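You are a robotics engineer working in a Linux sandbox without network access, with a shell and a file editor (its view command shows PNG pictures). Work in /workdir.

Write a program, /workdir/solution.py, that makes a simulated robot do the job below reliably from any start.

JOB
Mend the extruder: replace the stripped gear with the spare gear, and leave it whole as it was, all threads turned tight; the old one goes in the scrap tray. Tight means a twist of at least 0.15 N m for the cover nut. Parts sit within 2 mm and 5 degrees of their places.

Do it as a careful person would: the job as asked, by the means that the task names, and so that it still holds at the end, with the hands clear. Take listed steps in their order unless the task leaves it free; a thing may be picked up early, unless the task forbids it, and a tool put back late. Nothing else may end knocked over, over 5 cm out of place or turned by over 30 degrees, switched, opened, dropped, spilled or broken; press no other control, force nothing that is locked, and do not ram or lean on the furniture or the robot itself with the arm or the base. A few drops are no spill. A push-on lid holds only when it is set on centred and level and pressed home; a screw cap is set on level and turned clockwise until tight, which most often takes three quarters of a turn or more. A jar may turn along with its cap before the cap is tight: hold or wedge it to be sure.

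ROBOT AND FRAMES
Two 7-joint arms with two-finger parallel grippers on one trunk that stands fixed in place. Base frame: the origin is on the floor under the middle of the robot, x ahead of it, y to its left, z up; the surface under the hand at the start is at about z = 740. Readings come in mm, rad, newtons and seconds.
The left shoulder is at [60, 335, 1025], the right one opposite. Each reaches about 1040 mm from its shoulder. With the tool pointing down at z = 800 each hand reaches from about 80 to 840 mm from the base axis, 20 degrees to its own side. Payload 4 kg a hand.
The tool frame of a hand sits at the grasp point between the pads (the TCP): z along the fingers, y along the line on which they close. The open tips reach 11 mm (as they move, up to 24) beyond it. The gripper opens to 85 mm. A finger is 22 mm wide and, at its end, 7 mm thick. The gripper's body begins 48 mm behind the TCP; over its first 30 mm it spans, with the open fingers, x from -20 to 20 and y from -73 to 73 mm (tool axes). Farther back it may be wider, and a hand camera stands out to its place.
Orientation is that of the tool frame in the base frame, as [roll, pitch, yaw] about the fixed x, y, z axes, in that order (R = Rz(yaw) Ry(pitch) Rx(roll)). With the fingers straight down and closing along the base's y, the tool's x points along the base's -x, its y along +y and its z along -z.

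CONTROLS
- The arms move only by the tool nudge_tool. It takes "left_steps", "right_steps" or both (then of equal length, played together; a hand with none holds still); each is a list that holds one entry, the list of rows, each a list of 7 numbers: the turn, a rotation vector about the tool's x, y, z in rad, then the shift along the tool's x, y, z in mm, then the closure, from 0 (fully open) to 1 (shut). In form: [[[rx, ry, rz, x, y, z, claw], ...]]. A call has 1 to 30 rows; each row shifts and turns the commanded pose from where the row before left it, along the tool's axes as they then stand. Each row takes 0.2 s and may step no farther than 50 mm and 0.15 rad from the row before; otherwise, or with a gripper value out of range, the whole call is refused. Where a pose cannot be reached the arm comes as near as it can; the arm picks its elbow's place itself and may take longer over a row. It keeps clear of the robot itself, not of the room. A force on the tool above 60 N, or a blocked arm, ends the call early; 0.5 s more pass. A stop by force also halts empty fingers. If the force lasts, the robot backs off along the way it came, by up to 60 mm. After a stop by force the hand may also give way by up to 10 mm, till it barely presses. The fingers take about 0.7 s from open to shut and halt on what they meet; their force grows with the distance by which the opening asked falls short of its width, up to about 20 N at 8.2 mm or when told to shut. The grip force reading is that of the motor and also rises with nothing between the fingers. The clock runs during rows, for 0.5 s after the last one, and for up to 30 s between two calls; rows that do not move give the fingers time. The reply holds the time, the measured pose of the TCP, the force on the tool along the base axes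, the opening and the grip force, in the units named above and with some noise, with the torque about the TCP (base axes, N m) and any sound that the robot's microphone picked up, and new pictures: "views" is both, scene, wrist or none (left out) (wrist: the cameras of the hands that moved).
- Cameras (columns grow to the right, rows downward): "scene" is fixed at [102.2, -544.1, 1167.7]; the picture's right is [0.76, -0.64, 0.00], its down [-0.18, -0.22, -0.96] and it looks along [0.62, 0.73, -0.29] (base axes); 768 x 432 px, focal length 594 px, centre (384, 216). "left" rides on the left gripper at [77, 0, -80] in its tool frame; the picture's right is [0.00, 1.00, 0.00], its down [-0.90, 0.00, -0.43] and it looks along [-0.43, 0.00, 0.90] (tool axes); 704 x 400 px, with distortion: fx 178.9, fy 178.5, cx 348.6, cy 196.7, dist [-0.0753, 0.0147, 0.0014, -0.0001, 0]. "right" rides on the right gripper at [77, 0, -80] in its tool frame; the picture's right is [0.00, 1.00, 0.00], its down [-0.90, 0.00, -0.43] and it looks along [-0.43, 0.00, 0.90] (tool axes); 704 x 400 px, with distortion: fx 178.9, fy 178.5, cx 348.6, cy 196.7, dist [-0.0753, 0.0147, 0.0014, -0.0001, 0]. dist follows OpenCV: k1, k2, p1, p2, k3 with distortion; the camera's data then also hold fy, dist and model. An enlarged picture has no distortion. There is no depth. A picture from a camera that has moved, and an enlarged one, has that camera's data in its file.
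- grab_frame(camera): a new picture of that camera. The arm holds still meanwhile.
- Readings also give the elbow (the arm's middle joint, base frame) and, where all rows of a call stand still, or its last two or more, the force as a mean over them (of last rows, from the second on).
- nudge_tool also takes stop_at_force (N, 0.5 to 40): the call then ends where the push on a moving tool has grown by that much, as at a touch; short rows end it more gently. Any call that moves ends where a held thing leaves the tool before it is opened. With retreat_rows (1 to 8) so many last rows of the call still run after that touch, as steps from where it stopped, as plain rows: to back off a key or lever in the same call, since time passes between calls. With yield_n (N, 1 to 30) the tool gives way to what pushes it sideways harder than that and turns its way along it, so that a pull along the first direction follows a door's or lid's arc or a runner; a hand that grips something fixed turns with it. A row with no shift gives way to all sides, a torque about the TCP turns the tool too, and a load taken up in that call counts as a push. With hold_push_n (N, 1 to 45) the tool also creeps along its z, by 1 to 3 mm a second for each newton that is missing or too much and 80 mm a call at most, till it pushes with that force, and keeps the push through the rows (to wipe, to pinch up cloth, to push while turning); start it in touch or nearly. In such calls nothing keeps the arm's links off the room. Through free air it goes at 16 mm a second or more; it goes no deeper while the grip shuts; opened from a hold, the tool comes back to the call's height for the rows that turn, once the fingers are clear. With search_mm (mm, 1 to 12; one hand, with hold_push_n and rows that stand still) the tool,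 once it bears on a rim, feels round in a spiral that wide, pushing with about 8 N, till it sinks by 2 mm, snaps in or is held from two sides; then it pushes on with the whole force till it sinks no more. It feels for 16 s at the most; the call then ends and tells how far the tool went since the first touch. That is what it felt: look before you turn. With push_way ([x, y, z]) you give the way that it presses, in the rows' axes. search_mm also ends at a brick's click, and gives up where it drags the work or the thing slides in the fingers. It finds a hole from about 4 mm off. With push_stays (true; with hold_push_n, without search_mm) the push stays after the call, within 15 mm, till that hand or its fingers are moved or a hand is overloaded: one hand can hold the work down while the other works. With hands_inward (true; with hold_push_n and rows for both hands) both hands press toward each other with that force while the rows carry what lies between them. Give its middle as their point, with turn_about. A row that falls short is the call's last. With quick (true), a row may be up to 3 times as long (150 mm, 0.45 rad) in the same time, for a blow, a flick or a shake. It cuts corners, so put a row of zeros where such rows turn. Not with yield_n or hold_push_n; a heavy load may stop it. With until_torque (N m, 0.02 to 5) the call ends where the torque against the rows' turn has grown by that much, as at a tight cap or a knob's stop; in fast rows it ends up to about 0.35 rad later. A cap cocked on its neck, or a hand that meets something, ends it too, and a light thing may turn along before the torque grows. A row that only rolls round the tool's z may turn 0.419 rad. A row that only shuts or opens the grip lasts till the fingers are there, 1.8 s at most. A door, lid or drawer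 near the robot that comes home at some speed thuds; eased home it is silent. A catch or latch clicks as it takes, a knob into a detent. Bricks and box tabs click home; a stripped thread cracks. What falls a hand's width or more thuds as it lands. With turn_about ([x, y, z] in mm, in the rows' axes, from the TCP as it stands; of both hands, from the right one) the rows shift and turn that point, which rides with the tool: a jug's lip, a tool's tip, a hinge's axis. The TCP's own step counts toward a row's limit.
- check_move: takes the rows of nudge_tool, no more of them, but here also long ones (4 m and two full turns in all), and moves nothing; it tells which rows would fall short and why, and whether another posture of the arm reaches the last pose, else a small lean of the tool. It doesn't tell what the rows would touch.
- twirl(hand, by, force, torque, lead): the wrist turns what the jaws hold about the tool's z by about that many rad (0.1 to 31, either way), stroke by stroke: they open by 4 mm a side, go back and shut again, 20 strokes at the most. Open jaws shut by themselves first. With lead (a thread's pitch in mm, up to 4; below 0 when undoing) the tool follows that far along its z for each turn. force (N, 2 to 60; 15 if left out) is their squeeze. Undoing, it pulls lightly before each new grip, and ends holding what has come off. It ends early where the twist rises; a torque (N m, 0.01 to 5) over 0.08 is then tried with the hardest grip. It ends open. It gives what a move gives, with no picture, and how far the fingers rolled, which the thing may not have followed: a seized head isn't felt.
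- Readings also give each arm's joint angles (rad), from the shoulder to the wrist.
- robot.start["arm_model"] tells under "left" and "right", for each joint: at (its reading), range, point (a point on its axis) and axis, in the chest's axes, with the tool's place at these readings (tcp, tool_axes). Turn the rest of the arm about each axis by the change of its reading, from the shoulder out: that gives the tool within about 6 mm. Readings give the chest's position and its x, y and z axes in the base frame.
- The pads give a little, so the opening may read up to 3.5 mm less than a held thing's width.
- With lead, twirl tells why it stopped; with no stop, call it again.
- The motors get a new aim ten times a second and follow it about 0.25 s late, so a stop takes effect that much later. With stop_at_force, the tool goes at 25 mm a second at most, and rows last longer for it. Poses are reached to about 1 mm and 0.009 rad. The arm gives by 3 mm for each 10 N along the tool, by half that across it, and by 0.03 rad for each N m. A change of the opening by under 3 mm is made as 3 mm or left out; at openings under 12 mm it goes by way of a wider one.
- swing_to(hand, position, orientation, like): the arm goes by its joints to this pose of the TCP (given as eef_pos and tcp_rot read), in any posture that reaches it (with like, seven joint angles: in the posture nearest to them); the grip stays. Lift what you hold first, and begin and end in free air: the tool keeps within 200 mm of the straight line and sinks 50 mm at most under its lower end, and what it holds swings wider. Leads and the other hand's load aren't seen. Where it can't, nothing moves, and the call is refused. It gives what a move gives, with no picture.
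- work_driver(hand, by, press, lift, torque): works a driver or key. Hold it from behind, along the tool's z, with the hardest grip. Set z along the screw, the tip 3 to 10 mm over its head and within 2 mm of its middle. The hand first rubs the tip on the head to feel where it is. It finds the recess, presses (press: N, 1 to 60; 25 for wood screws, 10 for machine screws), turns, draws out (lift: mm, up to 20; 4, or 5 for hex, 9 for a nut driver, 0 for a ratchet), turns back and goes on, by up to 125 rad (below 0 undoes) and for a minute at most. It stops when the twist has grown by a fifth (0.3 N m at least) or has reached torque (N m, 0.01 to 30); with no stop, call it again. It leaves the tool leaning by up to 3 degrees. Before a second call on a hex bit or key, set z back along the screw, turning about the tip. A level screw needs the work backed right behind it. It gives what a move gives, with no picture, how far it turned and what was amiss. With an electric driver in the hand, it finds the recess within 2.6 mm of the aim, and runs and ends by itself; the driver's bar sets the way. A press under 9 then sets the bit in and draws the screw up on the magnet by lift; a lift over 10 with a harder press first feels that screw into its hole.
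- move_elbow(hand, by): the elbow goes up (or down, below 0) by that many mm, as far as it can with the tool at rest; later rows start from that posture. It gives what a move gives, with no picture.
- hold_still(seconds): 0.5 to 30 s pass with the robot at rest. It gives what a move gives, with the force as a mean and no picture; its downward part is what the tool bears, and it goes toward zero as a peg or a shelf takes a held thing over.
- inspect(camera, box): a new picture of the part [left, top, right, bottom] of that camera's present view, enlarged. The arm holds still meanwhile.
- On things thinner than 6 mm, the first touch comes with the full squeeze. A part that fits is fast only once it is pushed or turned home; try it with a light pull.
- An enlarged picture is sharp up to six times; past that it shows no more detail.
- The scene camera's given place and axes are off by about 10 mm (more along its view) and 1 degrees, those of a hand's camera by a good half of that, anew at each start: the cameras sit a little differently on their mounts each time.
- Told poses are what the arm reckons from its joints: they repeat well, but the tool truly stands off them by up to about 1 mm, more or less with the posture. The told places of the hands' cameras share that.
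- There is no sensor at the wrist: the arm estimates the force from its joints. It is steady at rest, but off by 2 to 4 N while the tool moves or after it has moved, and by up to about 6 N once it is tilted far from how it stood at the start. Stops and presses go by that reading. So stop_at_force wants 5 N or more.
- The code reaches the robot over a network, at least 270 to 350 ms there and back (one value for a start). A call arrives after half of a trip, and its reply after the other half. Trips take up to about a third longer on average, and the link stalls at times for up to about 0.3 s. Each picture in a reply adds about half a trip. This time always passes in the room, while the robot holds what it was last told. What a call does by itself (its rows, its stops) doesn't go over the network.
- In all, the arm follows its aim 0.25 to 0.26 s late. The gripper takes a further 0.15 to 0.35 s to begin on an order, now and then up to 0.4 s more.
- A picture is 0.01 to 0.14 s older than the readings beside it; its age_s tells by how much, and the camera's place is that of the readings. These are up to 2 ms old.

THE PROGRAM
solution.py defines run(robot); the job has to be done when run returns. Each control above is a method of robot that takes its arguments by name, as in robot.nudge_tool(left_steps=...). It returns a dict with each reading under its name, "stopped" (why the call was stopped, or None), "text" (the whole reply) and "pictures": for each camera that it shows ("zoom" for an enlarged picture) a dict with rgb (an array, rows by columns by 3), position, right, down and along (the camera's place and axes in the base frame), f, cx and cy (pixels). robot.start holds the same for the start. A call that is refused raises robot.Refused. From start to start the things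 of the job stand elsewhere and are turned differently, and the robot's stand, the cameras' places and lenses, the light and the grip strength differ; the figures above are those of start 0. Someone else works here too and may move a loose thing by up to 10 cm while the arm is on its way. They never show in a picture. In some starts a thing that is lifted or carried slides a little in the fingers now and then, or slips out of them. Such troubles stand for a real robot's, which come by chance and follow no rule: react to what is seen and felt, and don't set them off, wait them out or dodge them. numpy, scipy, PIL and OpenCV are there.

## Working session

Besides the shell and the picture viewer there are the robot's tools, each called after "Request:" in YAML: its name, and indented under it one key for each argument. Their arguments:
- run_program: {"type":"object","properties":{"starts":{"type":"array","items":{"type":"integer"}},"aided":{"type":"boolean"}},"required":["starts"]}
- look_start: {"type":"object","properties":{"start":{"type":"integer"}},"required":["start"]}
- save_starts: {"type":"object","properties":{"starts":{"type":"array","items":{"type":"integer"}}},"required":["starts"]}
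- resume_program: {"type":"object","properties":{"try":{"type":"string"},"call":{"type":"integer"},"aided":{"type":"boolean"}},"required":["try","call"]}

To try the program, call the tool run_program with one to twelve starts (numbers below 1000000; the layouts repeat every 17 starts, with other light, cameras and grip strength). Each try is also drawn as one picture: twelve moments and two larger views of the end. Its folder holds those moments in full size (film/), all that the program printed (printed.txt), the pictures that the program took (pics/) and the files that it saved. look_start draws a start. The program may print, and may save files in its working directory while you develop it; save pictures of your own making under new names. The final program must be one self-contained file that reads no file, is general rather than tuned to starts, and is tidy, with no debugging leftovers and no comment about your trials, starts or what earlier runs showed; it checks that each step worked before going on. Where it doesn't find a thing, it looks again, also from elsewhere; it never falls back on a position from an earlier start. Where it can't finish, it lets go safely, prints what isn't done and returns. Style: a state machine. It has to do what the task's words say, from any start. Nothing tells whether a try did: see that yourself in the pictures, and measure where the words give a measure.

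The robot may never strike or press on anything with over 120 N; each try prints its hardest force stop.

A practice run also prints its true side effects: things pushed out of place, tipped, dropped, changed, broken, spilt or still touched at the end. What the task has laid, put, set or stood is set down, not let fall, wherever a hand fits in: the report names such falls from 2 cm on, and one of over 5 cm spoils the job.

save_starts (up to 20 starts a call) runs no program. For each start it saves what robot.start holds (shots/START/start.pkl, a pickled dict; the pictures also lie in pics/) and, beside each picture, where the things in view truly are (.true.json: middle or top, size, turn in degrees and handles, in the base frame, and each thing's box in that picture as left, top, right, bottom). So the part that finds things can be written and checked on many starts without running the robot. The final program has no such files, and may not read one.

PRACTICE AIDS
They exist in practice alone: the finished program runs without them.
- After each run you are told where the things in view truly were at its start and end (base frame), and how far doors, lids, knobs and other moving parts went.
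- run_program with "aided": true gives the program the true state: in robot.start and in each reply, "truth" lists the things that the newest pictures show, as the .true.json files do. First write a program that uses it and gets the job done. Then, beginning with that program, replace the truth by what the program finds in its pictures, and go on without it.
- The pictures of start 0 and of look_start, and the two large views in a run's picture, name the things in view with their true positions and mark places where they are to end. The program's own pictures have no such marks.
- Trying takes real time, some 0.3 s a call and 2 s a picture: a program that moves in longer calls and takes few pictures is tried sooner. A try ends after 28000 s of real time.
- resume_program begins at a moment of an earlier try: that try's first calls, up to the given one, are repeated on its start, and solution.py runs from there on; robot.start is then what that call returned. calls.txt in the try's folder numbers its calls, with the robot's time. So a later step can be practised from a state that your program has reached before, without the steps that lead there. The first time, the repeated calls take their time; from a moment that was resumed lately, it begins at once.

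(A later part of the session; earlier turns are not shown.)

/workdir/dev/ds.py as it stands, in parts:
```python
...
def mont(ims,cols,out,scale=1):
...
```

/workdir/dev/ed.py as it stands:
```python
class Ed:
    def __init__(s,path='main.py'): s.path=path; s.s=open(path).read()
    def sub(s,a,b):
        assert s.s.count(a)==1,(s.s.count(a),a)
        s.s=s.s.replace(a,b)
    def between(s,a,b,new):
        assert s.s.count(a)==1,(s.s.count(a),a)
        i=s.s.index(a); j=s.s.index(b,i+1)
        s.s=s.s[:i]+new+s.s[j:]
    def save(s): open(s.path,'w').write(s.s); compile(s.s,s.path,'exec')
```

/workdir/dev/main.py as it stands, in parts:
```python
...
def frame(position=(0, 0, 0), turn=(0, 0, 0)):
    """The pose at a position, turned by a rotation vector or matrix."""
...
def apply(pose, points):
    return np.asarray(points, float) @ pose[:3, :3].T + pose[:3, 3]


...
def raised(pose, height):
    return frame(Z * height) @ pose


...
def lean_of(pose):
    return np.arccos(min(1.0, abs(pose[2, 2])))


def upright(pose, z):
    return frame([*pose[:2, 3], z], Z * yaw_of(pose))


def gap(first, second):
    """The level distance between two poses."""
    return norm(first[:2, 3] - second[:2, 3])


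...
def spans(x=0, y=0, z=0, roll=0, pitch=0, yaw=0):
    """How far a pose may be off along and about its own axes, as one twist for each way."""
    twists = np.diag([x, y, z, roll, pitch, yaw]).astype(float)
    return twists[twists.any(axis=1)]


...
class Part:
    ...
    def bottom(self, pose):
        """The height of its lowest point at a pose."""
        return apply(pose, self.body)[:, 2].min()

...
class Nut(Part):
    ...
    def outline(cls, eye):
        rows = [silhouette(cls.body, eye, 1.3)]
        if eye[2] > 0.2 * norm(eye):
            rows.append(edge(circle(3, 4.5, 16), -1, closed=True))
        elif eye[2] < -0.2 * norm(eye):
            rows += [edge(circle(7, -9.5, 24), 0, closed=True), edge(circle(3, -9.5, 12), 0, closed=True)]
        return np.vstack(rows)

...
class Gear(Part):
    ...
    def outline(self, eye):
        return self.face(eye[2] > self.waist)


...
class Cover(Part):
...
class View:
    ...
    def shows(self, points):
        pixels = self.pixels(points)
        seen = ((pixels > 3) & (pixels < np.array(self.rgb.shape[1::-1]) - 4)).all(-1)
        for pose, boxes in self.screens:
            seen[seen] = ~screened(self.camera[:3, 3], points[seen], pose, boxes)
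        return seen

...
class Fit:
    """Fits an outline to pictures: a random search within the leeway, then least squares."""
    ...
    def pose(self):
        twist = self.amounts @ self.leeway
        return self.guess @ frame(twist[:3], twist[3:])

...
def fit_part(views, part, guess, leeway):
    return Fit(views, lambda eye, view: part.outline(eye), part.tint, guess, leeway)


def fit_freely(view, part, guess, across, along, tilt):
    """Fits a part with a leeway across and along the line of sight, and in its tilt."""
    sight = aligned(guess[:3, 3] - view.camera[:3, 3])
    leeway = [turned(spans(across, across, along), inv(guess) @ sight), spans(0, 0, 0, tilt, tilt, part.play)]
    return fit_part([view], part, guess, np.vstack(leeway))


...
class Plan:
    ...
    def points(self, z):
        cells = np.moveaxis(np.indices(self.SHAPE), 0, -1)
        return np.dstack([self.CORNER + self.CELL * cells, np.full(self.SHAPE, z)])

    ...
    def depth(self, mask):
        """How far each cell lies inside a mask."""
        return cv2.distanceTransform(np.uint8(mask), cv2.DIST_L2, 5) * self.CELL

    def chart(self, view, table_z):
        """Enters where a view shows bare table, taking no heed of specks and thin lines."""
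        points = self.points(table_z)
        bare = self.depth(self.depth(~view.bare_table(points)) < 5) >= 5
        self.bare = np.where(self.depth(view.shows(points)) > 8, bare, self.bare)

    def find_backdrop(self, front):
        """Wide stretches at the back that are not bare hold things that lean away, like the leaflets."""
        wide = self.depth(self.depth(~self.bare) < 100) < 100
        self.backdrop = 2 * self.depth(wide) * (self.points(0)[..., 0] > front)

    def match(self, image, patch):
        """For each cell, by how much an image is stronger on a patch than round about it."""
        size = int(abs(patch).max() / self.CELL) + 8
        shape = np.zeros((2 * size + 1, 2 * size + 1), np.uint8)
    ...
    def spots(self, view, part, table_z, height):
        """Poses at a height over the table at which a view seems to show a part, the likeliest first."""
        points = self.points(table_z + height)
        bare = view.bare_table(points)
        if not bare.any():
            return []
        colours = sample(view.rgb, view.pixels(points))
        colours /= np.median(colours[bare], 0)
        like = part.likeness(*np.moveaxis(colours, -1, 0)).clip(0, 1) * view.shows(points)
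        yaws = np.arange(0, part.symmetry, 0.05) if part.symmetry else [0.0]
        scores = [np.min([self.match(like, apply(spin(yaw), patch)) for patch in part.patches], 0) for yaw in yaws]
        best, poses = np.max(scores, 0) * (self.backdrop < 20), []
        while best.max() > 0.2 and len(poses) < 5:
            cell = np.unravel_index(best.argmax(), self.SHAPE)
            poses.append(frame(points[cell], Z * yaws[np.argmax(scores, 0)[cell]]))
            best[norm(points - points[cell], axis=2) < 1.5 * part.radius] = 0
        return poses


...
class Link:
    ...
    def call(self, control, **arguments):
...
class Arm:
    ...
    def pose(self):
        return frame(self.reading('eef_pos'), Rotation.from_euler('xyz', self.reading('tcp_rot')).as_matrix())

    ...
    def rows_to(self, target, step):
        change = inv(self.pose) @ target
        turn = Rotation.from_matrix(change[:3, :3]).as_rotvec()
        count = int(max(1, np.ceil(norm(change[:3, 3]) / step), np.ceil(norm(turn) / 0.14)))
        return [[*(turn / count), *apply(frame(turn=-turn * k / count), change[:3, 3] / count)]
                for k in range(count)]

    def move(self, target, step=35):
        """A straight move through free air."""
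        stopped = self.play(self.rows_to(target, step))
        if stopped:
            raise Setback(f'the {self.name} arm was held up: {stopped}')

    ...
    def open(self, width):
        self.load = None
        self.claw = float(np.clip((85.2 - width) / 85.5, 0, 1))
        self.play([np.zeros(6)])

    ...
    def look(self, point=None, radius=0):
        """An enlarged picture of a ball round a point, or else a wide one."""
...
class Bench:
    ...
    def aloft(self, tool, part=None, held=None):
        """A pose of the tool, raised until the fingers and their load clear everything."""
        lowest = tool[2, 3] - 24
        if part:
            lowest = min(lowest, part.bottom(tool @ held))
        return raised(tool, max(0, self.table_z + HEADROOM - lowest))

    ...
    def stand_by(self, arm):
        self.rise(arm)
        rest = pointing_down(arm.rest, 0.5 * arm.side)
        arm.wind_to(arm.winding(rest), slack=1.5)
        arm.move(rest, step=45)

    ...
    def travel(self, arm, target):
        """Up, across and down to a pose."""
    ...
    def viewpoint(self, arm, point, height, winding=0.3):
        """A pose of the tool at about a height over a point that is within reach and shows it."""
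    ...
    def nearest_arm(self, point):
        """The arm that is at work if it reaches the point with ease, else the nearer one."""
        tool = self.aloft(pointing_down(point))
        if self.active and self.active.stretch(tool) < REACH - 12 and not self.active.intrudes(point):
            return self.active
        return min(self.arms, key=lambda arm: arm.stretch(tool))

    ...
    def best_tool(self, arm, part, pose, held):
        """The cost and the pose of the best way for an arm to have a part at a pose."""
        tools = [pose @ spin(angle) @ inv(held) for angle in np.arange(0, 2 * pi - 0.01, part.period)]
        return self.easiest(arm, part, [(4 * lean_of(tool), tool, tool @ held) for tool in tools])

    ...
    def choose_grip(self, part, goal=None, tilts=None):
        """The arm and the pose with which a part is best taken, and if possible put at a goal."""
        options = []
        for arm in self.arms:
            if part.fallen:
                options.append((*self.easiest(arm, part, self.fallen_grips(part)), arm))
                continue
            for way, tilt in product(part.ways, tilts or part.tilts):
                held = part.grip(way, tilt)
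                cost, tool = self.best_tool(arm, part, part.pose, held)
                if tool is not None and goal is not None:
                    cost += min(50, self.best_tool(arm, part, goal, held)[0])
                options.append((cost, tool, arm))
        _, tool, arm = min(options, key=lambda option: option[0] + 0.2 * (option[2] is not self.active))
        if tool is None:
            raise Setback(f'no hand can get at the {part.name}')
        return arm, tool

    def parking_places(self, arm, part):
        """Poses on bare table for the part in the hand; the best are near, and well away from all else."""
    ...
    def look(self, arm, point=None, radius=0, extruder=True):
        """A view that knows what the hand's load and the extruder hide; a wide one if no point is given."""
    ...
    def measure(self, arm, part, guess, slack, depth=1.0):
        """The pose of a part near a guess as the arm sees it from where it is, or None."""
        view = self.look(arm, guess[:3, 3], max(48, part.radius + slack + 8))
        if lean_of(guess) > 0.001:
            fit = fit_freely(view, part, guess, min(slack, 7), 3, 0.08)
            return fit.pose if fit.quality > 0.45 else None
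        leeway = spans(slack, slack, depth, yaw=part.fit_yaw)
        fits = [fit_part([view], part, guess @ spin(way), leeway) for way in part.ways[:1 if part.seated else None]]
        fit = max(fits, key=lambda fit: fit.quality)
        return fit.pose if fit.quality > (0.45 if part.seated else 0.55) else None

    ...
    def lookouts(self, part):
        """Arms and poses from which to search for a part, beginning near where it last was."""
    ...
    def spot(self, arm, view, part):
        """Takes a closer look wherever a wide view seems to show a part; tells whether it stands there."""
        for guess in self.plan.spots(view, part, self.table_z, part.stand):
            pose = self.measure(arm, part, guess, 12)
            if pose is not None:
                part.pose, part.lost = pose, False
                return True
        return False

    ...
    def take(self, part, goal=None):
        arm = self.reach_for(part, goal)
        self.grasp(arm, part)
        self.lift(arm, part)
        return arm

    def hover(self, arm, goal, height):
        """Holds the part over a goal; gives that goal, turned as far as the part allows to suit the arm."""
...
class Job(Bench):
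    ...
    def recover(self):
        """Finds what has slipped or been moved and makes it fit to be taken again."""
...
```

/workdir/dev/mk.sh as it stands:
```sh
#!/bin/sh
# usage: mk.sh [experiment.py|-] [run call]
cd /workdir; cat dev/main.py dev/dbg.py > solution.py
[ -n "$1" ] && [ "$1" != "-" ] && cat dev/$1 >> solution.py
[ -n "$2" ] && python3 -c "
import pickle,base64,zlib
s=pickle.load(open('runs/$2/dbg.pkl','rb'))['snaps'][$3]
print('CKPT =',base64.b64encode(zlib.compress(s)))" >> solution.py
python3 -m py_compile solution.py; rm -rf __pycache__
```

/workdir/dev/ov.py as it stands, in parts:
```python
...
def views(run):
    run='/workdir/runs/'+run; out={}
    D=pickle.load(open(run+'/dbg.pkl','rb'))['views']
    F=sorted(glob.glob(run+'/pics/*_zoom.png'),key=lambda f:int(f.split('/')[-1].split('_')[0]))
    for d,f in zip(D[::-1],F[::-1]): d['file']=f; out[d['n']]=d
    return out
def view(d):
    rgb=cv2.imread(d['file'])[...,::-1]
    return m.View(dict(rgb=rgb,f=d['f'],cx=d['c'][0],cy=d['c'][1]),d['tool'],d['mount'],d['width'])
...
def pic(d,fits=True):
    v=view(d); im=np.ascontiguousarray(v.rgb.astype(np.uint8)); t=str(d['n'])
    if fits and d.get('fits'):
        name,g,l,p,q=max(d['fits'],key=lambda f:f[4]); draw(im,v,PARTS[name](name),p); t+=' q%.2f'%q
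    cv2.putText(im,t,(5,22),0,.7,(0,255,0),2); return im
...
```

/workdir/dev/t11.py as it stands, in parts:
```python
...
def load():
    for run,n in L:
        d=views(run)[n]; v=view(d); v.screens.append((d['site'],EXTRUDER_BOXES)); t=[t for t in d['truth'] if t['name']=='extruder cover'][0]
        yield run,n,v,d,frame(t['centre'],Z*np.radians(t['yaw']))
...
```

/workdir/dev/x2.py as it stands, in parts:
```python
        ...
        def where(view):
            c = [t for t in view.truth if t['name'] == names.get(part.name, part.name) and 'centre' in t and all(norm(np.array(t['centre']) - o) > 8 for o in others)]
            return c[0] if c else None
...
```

View /workdir/dev/m.png

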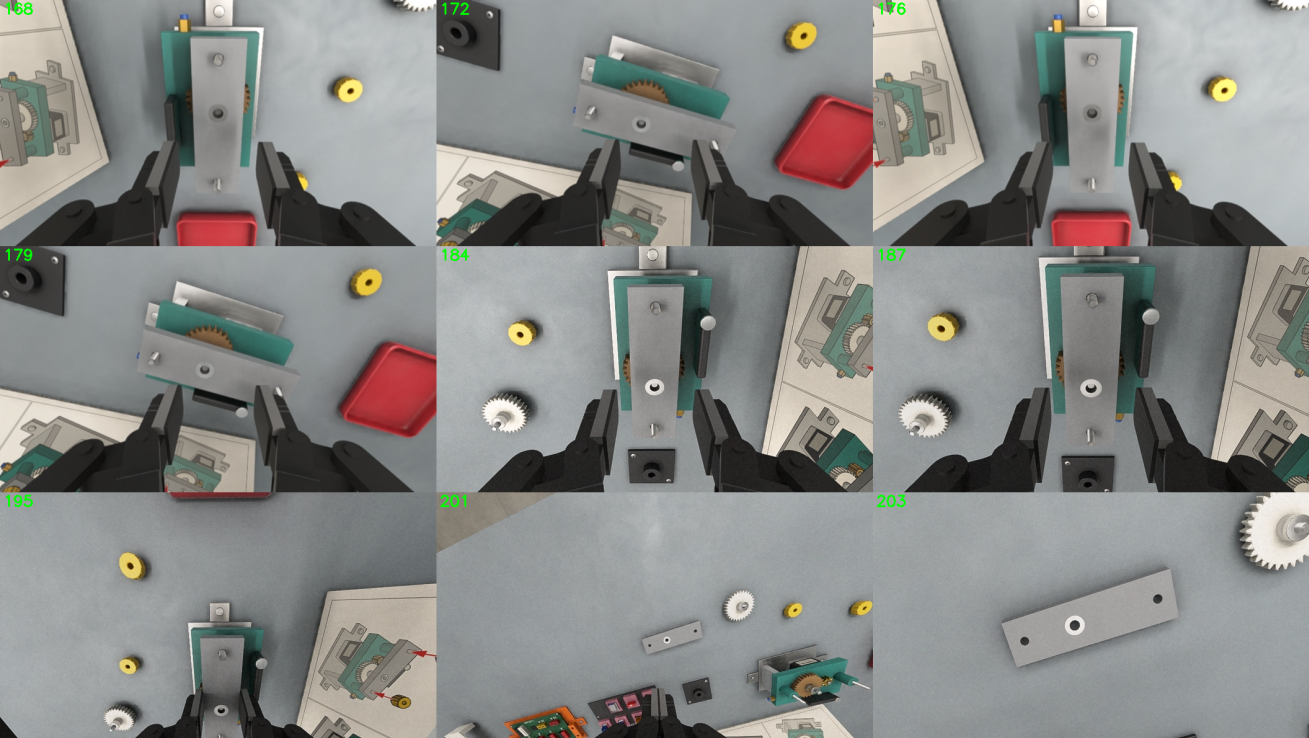

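```bash
cd /workdir/dev; cat > t14.py <<'E'
"""seated cover: fit quality for several leeways"""
import sys, glob, pickle, numpy as np, main as m, ov
from main import *
for run in sorted(glob.glob('../runs/02[12]_*')):
    run=run.split('/')[-1]; V=ov.views(run)
    for n,d in sorted(V.items()):
        if d['where'].startswith('lift_cover>take>reach_for>measure') and d.get('fits'):
            name,g,l,p,q=d['fits'][0]; v=ov.view(d); c=Cover('c'); home=d['site']@frame((0,0,85))
            if gap(home,g)>5: continue
            out=[]
            for L in (spans(12,12,1,yaw=.15),spans(4,4,1,yaw=.15),spans(2,2,1,yaw=.02)):
                f=fit_part([v],c,home,L); out.append('q%.2f %s'%(f.quality,(f.pose-home)[:3,3].round(1)))
            print(run,n,'logged %.2f'%q,*out)
E
python t14.py
```

```text
021_start1 109 logged 0.83 q0.83 [ 0.  -0.2  1. ] q0.83 [ 0.  -0.2  1. ] q0.83 [ 0.  -0.2  1. ]
021_start1 112 logged 0.80 q0.80 [-0.  -0.2  1. ] q0.80 [-0.  -0.2  1. ] q0.80 [-0.  -0.2  1. ]
021_start3 109 logged 0.80 q0.80 [0.3 0.2 0.9] q0.80 [0.3 0.2 0.9] q0.80 [0.3 0.2 0.9]
021_start3 112 logged 0.79 q0.79 [-0.1  0.1  0.9] q0.79 [-0.1  0.1  0.9] q0.79 [-0.1  0.1  0.9]
021_start4 115 logged 0.78 q0.78 [ 0.5 -0.1  1. ] q0.78 [ 0.5 -0.1  1. ] q0.78 [ 0.5 -0.1  1. ]
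021_start4 118 logged 0.77 q0.52 [-0.3 -0.4  0.8] q0.51 [-0.2 -0.6  0.5] q0.77 [ 0.4 -0.2  1. ]
021_start6 119 logged 0.73 q0.73 [ 0.  -0.   0.8] q0.73 [0.  0.  0.8] q0.73 [ 0.  -0.   0.8]
021_start6 122 logged 0.77 q0.77 [0.2 0.2 1. ] q0.77 [0.2 0.2 1. ] q0.77 [0.2 0.2 1. ]
021_start8 111 logged 0.73 q0.73 [-0.1 -0.4  0.6] q0.73 [-0.1 -0.4  0.6] q0.73 [-0.1 -0.4  0.6]
021_start8 114 logged 0.74 q0.74 [-0.1 -0.3  0.7] q0.74 [-0.1 -0.3  0.7] q0.74 [-0.1 -0.3  0.7]
021_start8 300 logged 0.64 q0.64 [-0.5 -0.   0.6] q0.64 [-0.5 -0.   0.6] q0.64 [-0.5 -0.   0.6]
021_start8 303 logged 0.62 q0.38 [ -0.4 -13.4   0.8] q0.62 [-0.4 -0.2  0.8] q0.62 [-0.4 -0.2  0.8]
021_start9 109 logged 0.69 q0.69 [0.  0.  0.8] q0.68 [0.  0.  0.8] q0.68 [0.  0.  0.8]
021_start9 112 logged 0.71 q0.72 [0.1 0.  0.9] q0.72 [0.1 0.  0.9] q0.72 [0.1 0.  0.9]
022_start0 201 logged 0.63 q0.62 [ 0.2 -0.3  1.1] q0.62 [ 0.2 -0.3  1.1] q0.62 [ 0.2 -0.3  1.1]
022_start0 204 logged 0.61 q0.61 [ 0.  -0.1  1.1] q0.61 [ 0.  -0.1  1.1] q0.61 [ 0.  -0.1  1.1]
022_start10 357 logged 0.37 q0.62 [-0.6 -0.9  0.6] q0.62 [-0.6 -0.9  0.5] q0.63 [-0.6 -0.8  0.5]
022_start10 364 logged 0.60 q0.60 [-0.9 -1.2  0.9] q0.31 [-1.7 -0.7  0.1] q0.60 [-0.9 -1.1  0.8]
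022_start10 367 logged 0.60 q0.60 [-0.7 -0.9  0.6] q0.61 [-0.7 -0.9  0.6] q0.61 [-0.7 -0.8  0.6]
022_start11 137 logged 0.61 q0.61 [ 0.1 -0.3  0.5] q0.61 [ 0.1 -0.3  0.5] q0.61 [ 0.1 -0.3  0.5]
022_start11 140 logged 0.60 q0.60 [ 0.1 -0.4  0.4] q0.60 [ 0.1 -0.4  0.4] q0.60 [ 0.1 -0.4  0.4]
022_start2 181 logged 0.78 q0.78 [-0.2 -0.3  0.6] q0.78 [-0.2 -0.3  0.6] q0.78 [-0.2 -0.3  0.6]
022_start2 184 logged 0.77 q0.77 [-0.2 -0.3  0.7] q0.77 [-0.2 -0.3  0.7] q0.77 [-0.2 -0.3  0.7]
022_start5 109 logged 0.74 q0.74 [-0.1  0.2  1.1] q0.74 [-0.1  0.2  1.1] q0.74 [-0.1  0.2  1.1]
022_start5 112 logged 0.74 q0.74 [ 0.  -0.3  1. ] q0.74 [ 0.  -0.3  1. ] q0.74 [ 0.  -0.3  1. ]
022_start7 218 logged 0.71 q0.71 [-0.2 -0.1  1. ] q0.71 [-0.2 -0.1  1. ] q0.71 [-0.2 -0.1  1. ]
022_start7 221 logged 0.72 q0.72 [-0.3 -0.   1. ] q0.72 [-0.3 -0.   1. ] q0.72 [-0.3 -0.   1. ]
```

```bash
cd /workdir/dev; cp main.py main_v4.py; python - <<'E'
from ed import Ed
e=Ed()
# keep the guess as a candidate
e.sub('''    return Fit(views, lambda eye, view: part.outline(eye), part.tint, guess, leeway)
''','''    """The better of two fits of a part: one from a search and one straight from the guess."""
    fits = [Fit(views, lambda eye, view: part.outline(eye), part.tint, guess, leeway, search) for search in (1, 0)]
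    return max(fits, key=lambda fit: fit.quality)
''')
e.sub('''        if lean_of(guess) > 0.001:
            fit = fit_freely(view, part, guess, min(slack, 7), 3, 0.08)
            return fit.pose if fit.quality > 0.45 else None
        leeway = spans(slack, slack, depth, yaw=part.fit_yaw)
        fits''','''        if lean_of(guess) > 0.001:
            fit = fit_freely(view, part, guess, min(slack, 7), 3, 0.08)
            sight, sunk = view.camera[:3, 3] - guess[:3, 3], part.bottom(guess) - part.bottom(fit.pose)
            return frame(sight / sight[2] * sunk) @ fit.pose if fit.quality > 0.45 else None
        leeway = spans(2.5, 2.5, depth, yaw=part.play) if part.seated else spans(slack, slack, depth, yaw=part.fit_yaw)
        fits''')
e.sub('''            part.pose, part.lost = pose, False
        return quality > 0.56
''','''            part.pose, part.lost = raised(pose, max(0, self.table_z - part.bottom(pose))), False
        return quality > 0.56
''')
e.sub('''        self.bare = np.where(self.depth(view.shows(points)) > 8, bare, self.bare)
''','''        self.bare = np.where(self.depth(view.shows(points)) > 8, bare, self.bare)
        self.bare[[0, -1]] = self.bare[:, [0, -1]] = False

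    def admit(self, part):
        """Where a part lies on the table, nothing else does, and the backdrop begins no nearer."""
        local = apply(inv(part.pose), self.points(part.pose[2, 3]))
        beyond = norm(np.maximum(abs(local[..., :2]) - 0.8 * abs(part.footprint[:, :2]).max(0), 0), axis=2)
        self.bare |= beyond < 12
        self.backdrop = np.minimum(self.backdrop, 2 * beyond)
''')
e.sub("np.max(scores, 0) * (self.backdrop < 20), []","np.max(scores, 0) * (self.backdrop < 50), []")
e.sub('''        """The arm and the pose with which a part is best taken, and if possible put at a goal."""
        options = []
''','''        """The arm and the pose with which a part is best taken, and if possible put at a goal."""
        if part.bottom(part.pose) < self.table_z + 2:
            self.plan.admit(part)
        options = []
''')
e.save()
E
cat > x4.py <<'E'
import os
def _cover_truth(job, arm):
    r = job.link.robot.grab_frame(camera='scene')
    t = [t for t in r['truth'] if t['name'] == 'extruder cover']
    return t[0] if t else None
def experiment(job, state):
    rnd = np.random.default_rng(int.from_bytes(os.urandom(4), 'little'))
    while state != 'lift_cover':
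        state = getattr(job, state)()
    cover = job.cover
    for trial in range(6):
        arm = job.take(cover)
        home = job.site @ cover.home
        job.hover(arm, home, 40)
        for place in islice(job.parking_places(arm, cover), 20):
            tool = job.best_tool(arm, cover, place, cover.held)[1]
            if tool is not None: break
        over = job.aloft(tool, cover, cover.held)
        rows = arm.rows_to(over, 35); n = len(rows)
        if rnd.random() < 0.65:
            d = rnd.uniform(3, 62); way = (over - arm.pose)[:3, 3]
            arm.move(frame(way / norm(way) * d) @ arm.pose); arm.load = None; arm.open(36); kind = 'still at %.0f' % d
        else:
            k = int(rnd.integers(0, 2)); arm.load = None; arm.claw = (85.2 - 36) / 85.5
            job.link.call('nudge_tool', **{arm.name + '_steps': [[[*map(float, r), 1.0 if i < k else arm.claw] for i, r in enumerate(rows)]]}); kind = 'moving %d' % k
        cover.pose = arm.pose @ cover.held; cover.lost = True; arm.open(41)
        job.link.call('hold_still', seconds=1.5)
        t = _cover_truth(job, arm)
        local = apply(inv(job.site), t['centre']) if t else None
        print('DROP', kind, local, t and (t['yaw'], t['tilt']))
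        log('DROP', kind, t)
        if t and t['tilt'] < 3 and (local[2] < 7 and local[1] > 100 or abs(local[2] - 85) < 1):
            job.recover(); continue
        break
    job.stand_by(arm)
    for a, tool in islice(job.lookouts(cover), 4):
        job.travel(a, raised(tool, 30)); job.look(a)
    c = np.array(t['centre'])
    a = job.nearest_arm(c)
    for w in (0.3, 1.9, 3.4):
        job.travel(a, job.aloft(raised(job.viewpoint(a, c, 110, w), 25))); job.look(a, c, 80)
E
python - <<'E'
import pickle
for r in ('021_start1','021_start4','021_start6','021_start9'):
    D=pickle.load(open('../runs/%s/dbg.pkl'%r,'rb'))
    print(r,[(k,pickle.loads(v)['state']) for k,v in D['snaps'].items()])
E
grep -n " inspect\| hold_still" ../runs/021_start1/calls.txt | wc -l; sed -n 100,108p ../runs/021_start1/calls.txt; grep -n "STATE lift_cover" -B1 -A2 ../runs/021_start1/log.txt | cut -c1-120; python - <<'E'
import pickle
D=pickle.load(open('/workdir/runs/021_start1/dbg.pkl','rb'))
print([t for t in D['views'][30]['truth'] if 'cover' in t['name']])
E
```

```text
021_start1 [(0, 'survey'), (55, 'unscrew'), (79, 'unscrew'), (104, 'lift_cover'), (128, 'scrap_gear'), (156, 'fit_gear'), (183, 'fit_cover'), (211, 'screw_on'), (284, 'screw_on'), (348, 'withdraw'), (349, 'end')]
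021_start4 [(0, 'survey'), (58, 'unscrew'), (82, 'unscrew'), (109, 'lift_cover'), (134, 'scrap_gear'), (162, 'fit_gear'), (189, 'fit_cover'), (216, 'screw_on'), (289, 'screw_on'), (362, 'withdraw'), (364, 'end')]
021_start6 [(0, 'survey'), (65, 'unscrew'), (89, 'unscrew'), (114, 'lift_cover'), (138, 'scrap_gear'), (166, 'fit_gear'), (193, 'fit_cover'), (220, 'screw_on'), (235, 'screw_on'), (250, 'screw_on'), (323, 'screw_on'), (387, 'withdraw'), (388, 'end')]
021_start9 [(0, 'survey'), (55, 'unscrew'), (79, 'unscrew'), (104, 'lift_cover'), (128, 'scrap_gear'), (156, 'fit_gear'), (183, 'fit_cover'), (210, 'screw_on'), (275, 'screw_on'), (339, 'withdraw'), (340, 'end')]
132
100 558.6 s nudge_tool
101 560.1 s nudge_tool
102 561.7 s nudge_tool
103 563.1 s hold_still
104 563.4 s inspect
105 565.2 s nudge_tool
106 566.7 s nudge_tool
107 569.2 s nudge_tool
108 570.5 s hold_still
86-=== STATE unscrew after call 104
87:=== STATE lift_cover after call 104
88-105 t565 r lift_cover>take>reach_for>rise>move  [459.7, -43.7, 884.4] y-0.53 F [-0.4, -1.8, -1.2] Tz -0.04 w 38.4 0.0
89-106 t567 r lift_cover>take>reach_for>open  [459.9, -43.2, 884.5] y-0.53 F [0.0, -1.5, -1.3] Tz -0.07 w 41.5 0.0  
[{'name': 'extruder cover', 'centre': [370.0, -152.0, 745.0], 'size': [112.0, 32.0, 10.0], 'yaw': -90.0, 'tilt': 0, 'foot_top_z': [740.0, 750.0]}, {'name': 'cover nut', 'centre': [461.0, -44.0, 747.0], 'size': [22.0, 22.0, 14.0], 'yaw': -89.0, 'tilt': 0, 'foot_top_z': [740.0, 754.0]}, {'name': 'cover nut', 'centre': [494.0, -193.0, 747.0], 'size': [22.0, 22.0, 14.0], 'yaw': -90.0, 'tilt': 0, 'foot_top_z': [740.0, 754.0]}]
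```

```bash
cd /workdir/dev; python - <<'E'
from ed import Ed
e=Ed()
e.sub("apply(inv(part.pose), self.points(part.pose[2, 3]))","apply(inv(upright(part.pose, 0)), self.points(0))")
e.save()
E
./mk.sh x4.py 021_start1 104
```

```text
(no output)
```

Request:
resume_program:
  try: "021_start1"
  call: 104
  aided: true

```text
start 1: the program ran to its end; ended at 637 s after 50 calls; force stops 0; side effects: none; picture: runs/024_start1/film.png
truly, at the start (base frame, mm): spare gear middle [605.0, -215.0, 759.0], turned 43.0 degrees; extruder cover middle [581.0, -76.0, 825.0], turned -90.0 degrees; cover nut middle [581.0, -31.0, 837.0], turned -90.0 degrees; cover nut middle [581.0, -121.0, 837.0], turned -90.0 degrees; stripped gear middle [581.0, -86.0, 808.0], turned -84.0 degrees; scrap tray top [561.0, 58.0, 744.0], turned 88.0 degrees; scrap tray middle [561.0, 58.0, 749.0], turned -92.0 degrees; yellow fuse middle [555.0, -374.0, 756.0], turned -90.0 degrees; extruder leaflet middle [813.0, 52.0, 873.0], turned -83.0 degrees; blue motor driver middle [607.0, -374.0, 759.0], turned -90.0 degrees; red fuse middle [555.0, -419.0, 756.0], turned -90.0 degrees
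truly, at the end (base frame, mm): spare gear middle [605.0, -215.0, 759.0], turned 43.0 degrees; extruder cover middle [509.0, -86.0, 745.0], turned -76.0 degrees; cover nut middle [461.0, -44.0, 747.0], turned -89.0 degrees; cover nut middle [494.0, -193.0, 747.0], turned -90.0 degrees; stripped gear middle [581.0, -87.0, 808.0], turned -85.0 degrees; scrap tray top [561.0, 58.0, 744.0], turned 88.0 degrees; scrap tray middle [561.0, 58.0, 749.0], turned -92.0 degrees; yellow fuse middle [555.0, -374.0, 756.0], turned -90.0 degrees; blue motor driver middle [607.0, -374.0, 759.0], turned -90.0 degrees; extruder leaflet middle [813.0, 52.0, 873.0], turned -83.0 degrees; red fuse middle [555.0, -419.0, 756.0], turned -90.0 degrees; wireless module middle [555.0, -464.0, 754.0], turned -90.0 degrees; gold motor driver middle [607.0, -419.0, 759.0], turned -90.0 degrees; blue motor driver middle [607.0, -464.0, 759.0], turned -90.0 degrees; blue motor driver middle [607.0, -509.0, 759.0], turned -90.0 degrees
DROP still at 28 [-9.9 71.8  4.8] (-76.0, 180)
clock 636.3 calls 153 pics 10 cpu 1
```

Request:
resume_program:
  try: "021_start1"
  call: 104
  aided: true

```text
start 1: the program ran to its end; ended at 637 s after 49 calls; force stops 0; side effects: none; picture: runs/025_start1/film.png
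truly, at the start (base frame, mm): spare gear middle [605.0, -215.0, 759.0], turned 43.0 degrees; extruder cover middle [581.0, -76.0, 825.0], turned -90.0 degrees; cover nut middle [581.0, -31.0, 837.0], turned -90.0 degrees; cover nut middle [581.0, -121.0, 837.0], turned -90.0 degrees; stripped gear middle [581.0, -86.0, 808.0], turned -84.0 degrees; scrap tray top [561.0, 58.0, 744.0], turned 88.0 degrees; scrap tray middle [561.0, 58.0, 749.0], turned -92.0 degrees; yellow fuse middle [555.0, -374.0, 756.0], turned -90.0 degrees; extruder leaflet middle [813.0, 52.0, 873.0], turned -83.0 degrees; blue motor driver middle [607.0, -374.0, 759.0], turned -90.0 degrees; red fuse middle [555.0, -419.0, 756.0], turned -90.0 degrees
truly, at the end (base frame, mm): spare gear middle [605.0, -215.0, 759.0], turned 43.0 degrees; extruder cover middle [519.0, -97.0, 745.0], turned -91.0 degrees; cover nut middle [461.0, -44.0, 747.0], turned -89.0 degrees; cover nut middle [494.0, -193.0, 747.0], turned -90.0 degrees; stripped gear middle [581.0, -86.0, 808.0], turned -84.0 degrees; scrap tray top [561.0, 58.0, 744.0], turned 88.0 degrees; scrap tray middle [561.0, 58.0, 749.0], turned -92.0 degrees; yellow fuse middle [555.0, -374.0, 756.0], turned -90.0 degrees; blue motor driver middle [607.0, -374.0, 759.0], turned -90.0 degrees; extruder leaflet middle [813.0, 52.0, 873.0], turned -83.0 degrees; red fuse middle [555.0, -419.0, 756.0], turned -90.0 degrees; wireless module middle [555.0, -464.0, 754.0], turned -90.0 degrees; gold motor driver middle [607.0, -419.0, 759.0], turned -90.0 degrees; blue motor driver middle [607.0, -464.0, 759.0], turned -90.0 degrees; blue motor driver middle [607.0, -509.0, 759.0], turned -90.0 degrees
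DROP still at 59 [-20.9  61.8   4.8] (-91.0, 0)
clock 636.3 calls 152 pics 10 cpu 1
```

Request:
resume_program:
  try: "021_start1"
  call: 104
  aided: true

```text
start 1: the program ran to its end; ended at 685 s after 77 calls; force stops 0; side effects: ex nut0 on the floor; picture: runs/026_start1/film.png
truly, at the start (base frame, mm): spare gear middle [605.0, -215.0, 759.0], turned 43.0 degrees; extruder cover middle [581.0, -76.0, 825.0], turned -90.0 degrees; cover nut middle [581.0, -31.0, 837.0], turned -90.0 degrees; cover nut middle [581.0, -121.0, 837.0], turned -90.0 degrees; stripped gear middle [581.0, -86.0, 808.0], turned -84.0 degrees; scrap tray top [561.0, 58.0, 744.0], turned 88.0 degrees; scrap tray middle [561.0, 58.0, 749.0], turned -92.0 degrees; yellow fuse middle [555.0, -374.0, 756.0], turned -90.0 degrees; extruder leaflet middle [813.0, 52.0, 873.0], turned -83.0 degrees; blue motor driver middle [607.0, -374.0, 759.0], turned -90.0 degrees; red fuse middle [555.0, -419.0, 756.0], turned -90.0 degrees
truly, at the end (base frame, mm): spare gear middle [605.0, -215.0, 759.0], turned 43.0 degrees; extruder cover middle [516.0, -50.0, 748.0], turned -113.0 degrees; cover nut middle [172.0, -577.0, 11.0], turned -100.0 degrees; cover nut middle [494.0, -193.0, 747.0], turned -90.0 degrees; stripped gear middle [581.0, -86.0, 808.0], turned -84.0 degrees; scrap tray top [561.0, 59.0, 744.0], turned 87.0 degrees; scrap tray middle [561.0, 59.0, 749.0], turned -93.0 degrees; extruder leaflet middle [813.0, 52.0, 873.0], turned -83.0 degrees; yellow fuse middle [555.0, -374.0, 756.0], turned -90.0 degrees; red fuse middle [555.0, -419.0, 756.0], turned -90.0 degrees; blue motor driver middle [607.0, -374.0, 759.0], turned -90.0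 degrees; wireless module middle [555.0, -464.0, 754.0], turned -90.0 degrees; gold motor driver middle [607.0, -419.0, 759.0], turned -90.0 degrees; blue motor driver middle [607.0, -464.0, 759.0], turned -90.0 degrees; blue motor driver middle [607.0, -509.0, 759.0], turned -90.0 degrees
DROP still at 24 [ -5.8 121.8   4.8] (-103.0, 0)
DROP moving 1 [26.1 64.7  7.8] (-113.0, 11)
clock 684.8 calls 179 pics 15 cpu 8
```

Request:
resume_program:
  try: "021_start1"
  call: 104
  aided: true

```text
start 1: the program ran to its end; ended at 634 s after 48 calls; force stops 0; side effects: none; picture: runs/027_start1/film.png
truly, at the start (base frame, mm): spare gear middle [605.0, -215.0, 759.0], turned 43.0 degrees; extruder cover middle [581.0, -76.0, 825.0], turned -90.0 degrees; cover nut middle [581.0, -31.0, 837.0], turned -90.0 degrees; cover nut middle [581.0, -121.0, 837.0], turned -90.0 degrees; stripped gear middle [581.0, -86.0, 808.0], turned -84.0 degrees; scrap tray top [561.0, 58.0, 744.0], turned 88.0 degrees; scrap tray middle [561.0, 58.0, 749.0], turned -92.0 degrees; yellow fuse middle [555.0, -374.0, 756.0], turned -90.0 degrees; extruder leaflet middle [813.0, 52.0, 873.0], turned -83.0 degrees; blue motor driver middle [607.0, -374.0, 759.0], turned -90.0 degrees; red fuse middle [555.0, -419.0, 756.0], turned -90.0 degrees
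truly, at the end (base frame, mm): spare gear middle [605.0, -215.0, 759.0], turned 43.0 degrees; extruder cover middle [514.0, -78.0, 745.0], turned -91.0 degrees; cover nut middle [461.0, -44.0, 747.0], turned -89.0 degrees; cover nut middle [494.0, -193.0, 747.0], turned -90.0 degrees; stripped gear middle [581.0, -86.0, 808.0], turned -84.0 degrees; scrap tray top [561.0, 58.0, 744.0], turned 88.0 degrees; scrap tray middle [561.0, 58.0, 749.0], turned -92.0 degrees; yellow fuse middle [555.0, -374.0, 756.0], turned -90.0 degrees; extruder leaflet middle [813.0, 52.0, 873.0], turned -83.0 degrees; red fuse middle [555.0, -419.0, 756.0], turned -90.0 degrees; blue motor driver middle [607.0, -374.0, 759.0], turned -90.0 degrees; wireless module middle [555.0, -464.0, 754.0], turned -90.0 degrees; gold motor driver middle [607.0, -419.0, 759.0], turned -90.0 degrees; blue motor driver middle [607.0, -464.0, 759.0], turned -90.0 degrees; blue motor driver middle [607.0, -509.0, 759.0], turned -90.0 degrees
DROP moving 0 [-1.9 66.8  4.8] (-91.0, 0)
clock 633.4 calls 151 pics 10 cpu 1
```

```bash
cd /workdir/dev; ./mk.sh x4.py 021_start9 104
```

```text
(no output)
```

Request:
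resume_program:
  try: "021_start9"
  call: 104
  aided: true

```text
start 9: the program ran to its end; ended at 637 s after 50 calls; force stops 0; side effects: none; picture: runs/028_start9/film.png
truly, at the start (base frame, mm): spare gear middle [687.0, -120.0, 759.0], turned -24.0 degrees; extruder cover middle [631.0, -26.0, 825.0], turned -90.0 degrees; cover nut middle [631.0, 19.0, 837.0], turned -90.0 degrees; cover nut middle [631.0, -71.0, 837.0], turned -90.0 degrees; stripped gear middle [631.0, -36.0, 808.0], turned -84.0 degrees; scrap tray top [631.0, 189.0, 744.0], turned 90.0 degrees; scrap tray middle [631.0, 189.0, 749.0], turned -90.0 degrees; blue motor driver middle [657.0, -324.0, 759.0], turned -90.0 degrees
truly, at the end (base frame, mm): spare gear middle [687.0, -120.0, 759.0], turned -24.0 degrees; extruder cover middle [566.0, -24.0, 756.0], turned -74.0 degrees; cover nut middle [533.0, 84.0, 747.0], turned -90.0 degrees; cover nut middle [541.0, -143.0, 747.0], turned -89.0 degrees; stripped gear middle [631.0, -37.0, 808.0], turned -85.0 degrees; scrap tray top [631.0, 189.0, 744.0], turned 90.0 degrees; scrap tray middle [631.0, 189.0, 749.0], turned -90.0 degrees; extruder leaflet middle [888.0, -121.0, 873.0], turned -98.0 degrees; blue motor driver middle [657.0, -324.0, 759.0], turned -90.0 degrees; wireless module middle [605.0, -414.0, 754.0], turned -90.0 degrees; gold motor driver middle [657.0, -369.0, 759.0], turned -90.0 degrees; blue motor driver middle [657.0, -414.0, 759.0], turned -90.0 degrees; blue motor driver middle [657.0, -459.0, 759.0], turned -90.0 degrees
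DROP still at 25 [ 2.1 64.9 15.4] (-74.0, 90)
clock 636.1 calls 153 pics 10 cpu 1
```

Request:
resume_program:
  try: "021_start9"
  call: 104
  aided: true

```text
start 9: the program ran to its end; ended at 638 s after 49 calls; force stops 0; side effects: none; picture: runs/029_start9/film.png
truly, at the start (base frame, mm): spare gear middle [687.0, -120.0, 759.0], turned -24.0 degrees; extruder cover middle [631.0, -26.0, 825.0], turned -90.0 degrees; cover nut middle [631.0, 19.0, 837.0], turned -90.0 degrees; cover nut middle [631.0, -71.0, 837.0], turned -90.0 degrees; stripped gear middle [631.0, -36.0, 808.0], turned -84.0 degrees; scrap tray top [631.0, 189.0, 744.0], turned 90.0 degrees; scrap tray middle [631.0, 189.0, 749.0], turned -90.0 degrees; blue motor driver middle [657.0, -324.0, 759.0], turned -90.0 degrees
truly, at the end (base frame, mm): spare gear middle [687.0, -120.0, 759.0], turned -24.0 degrees; extruder cover middle [569.0, -29.0, 745.0], turned -90.0 degrees; cover nut middle [533.0, 84.0, 747.0], turned -90.0 degrees; cover nut middle [541.0, -143.0, 747.0], turned -89.0 degrees; stripped gear middle [631.0, -36.0, 808.0], turned -84.0 degrees; scrap tray top [631.0, 189.0, 744.0], turned 90.0 degrees; scrap tray middle [631.0, 189.0, 749.0], turned -90.0 degrees; yellow fuse middle [605.0, -324.0, 756.0], turned -90.0 degrees; extruder leaflet middle [888.0, -121.0, 873.0], turned -98.0 degrees; blue motor driver middle [657.0, -324.0, 759.0], turned -90.0 degrees; red fuse middle [605.0, -369.0, 756.0], turned -90.0 degrees; wireless module middle [605.0, -414.0, 754.0], turned -90.0 degrees; gold motor driver middle [657.0, -369.0, 759.0], turned -90.0 degrees; blue motor driver middle [657.0, -414.0, 759.0], turned -90.0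 degrees; blue motor driver middle [657.0, -459.0, 759.0], turned -90.0 degrees
DROP still at 62 [-2.9 61.9  4.4] (-90.0, 0)
clock 636.9 calls 152 pics 10 cpu 1
```

Request:
resume_program:
  try: "021_start9"
  call: 104
  aided: true

```text
start 9: the program ran to its end; ended at 639 s after 49 calls; force stops 0; side effects: none; picture: runs/030_start9/film.png
truly, at the start (base frame, mm): spare gear middle [687.0, -120.0, 759.0], turned -24.0 degrees; extruder cover middle [631.0, -26.0, 825.0], turned -90.0 degrees; cover nut middle [631.0, 19.0, 837.0], turned -90.0 degrees; cover nut middle [631.0, -71.0, 837.0], turned -90.0 degrees; stripped gear middle [631.0, -36.0, 808.0], turned -84.0 degrees; scrap tray top [631.0, 189.0, 744.0], turned 90.0 degrees; scrap tray middle [631.0, 189.0, 749.0], turned -90.0 degrees; blue motor driver middle [657.0, -324.0, 759.0], turned -90.0 degrees
truly, at the end (base frame, mm): spare gear middle [687.0, -120.0, 759.0], turned -24.0 degrees; extruder cover middle [568.0, -27.0, 745.0], turned -94.0 degrees; cover nut middle [533.0, 84.0, 747.0], turned -90.0 degrees; cover nut middle [541.0, -143.0, 747.0], turned -89.0 degrees; stripped gear middle [631.0, -36.0, 808.0], turned -84.0 degrees; scrap tray top [631.0, 189.0, 744.0], turned 90.0 degrees; scrap tray middle [631.0, 189.0, 749.0], turned -90.0 degrees; yellow fuse middle [605.0, -324.0, 756.0], turned -90.0 degrees; extruder leaflet middle [888.0, -121.0, 873.0], turned -98.0 degrees; blue motor driver middle [657.0, -324.0, 759.0], turned -90.0 degrees; red fuse middle [605.0, -369.0, 756.0], turned -90.0 degrees; wireless module middle [605.0, -414.0, 754.0], turned -90.0 degrees; gold motor driver middle [657.0, -369.0, 759.0], turned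 -90.0 degrees; blue motor driver middle [657.0, -414.0, 759.0], turned -90.0 degrees; blue motor driver middle [657.0, -459.0, 759.0], turned -90.0 degrees
DROP still at 42 [-0.9 62.9  4.4] (-94.0, 0)
clock 637.9 calls 152 pics 10 cpu 1
```

```bash
cd /workdir/dev; python - <<'E'
import ov
from ds import mont
ims=[]
for r in ('024_start1','028_start9','026_start1'):
    V=ov.views(r); ks=sorted(V)
    for k in (ks[-7],ks[-3],ks[-2]): ims.append(ov.pic(V[k],False))
mont(ims,3,'m.png',.62)
E
```

```text
(no output)
```

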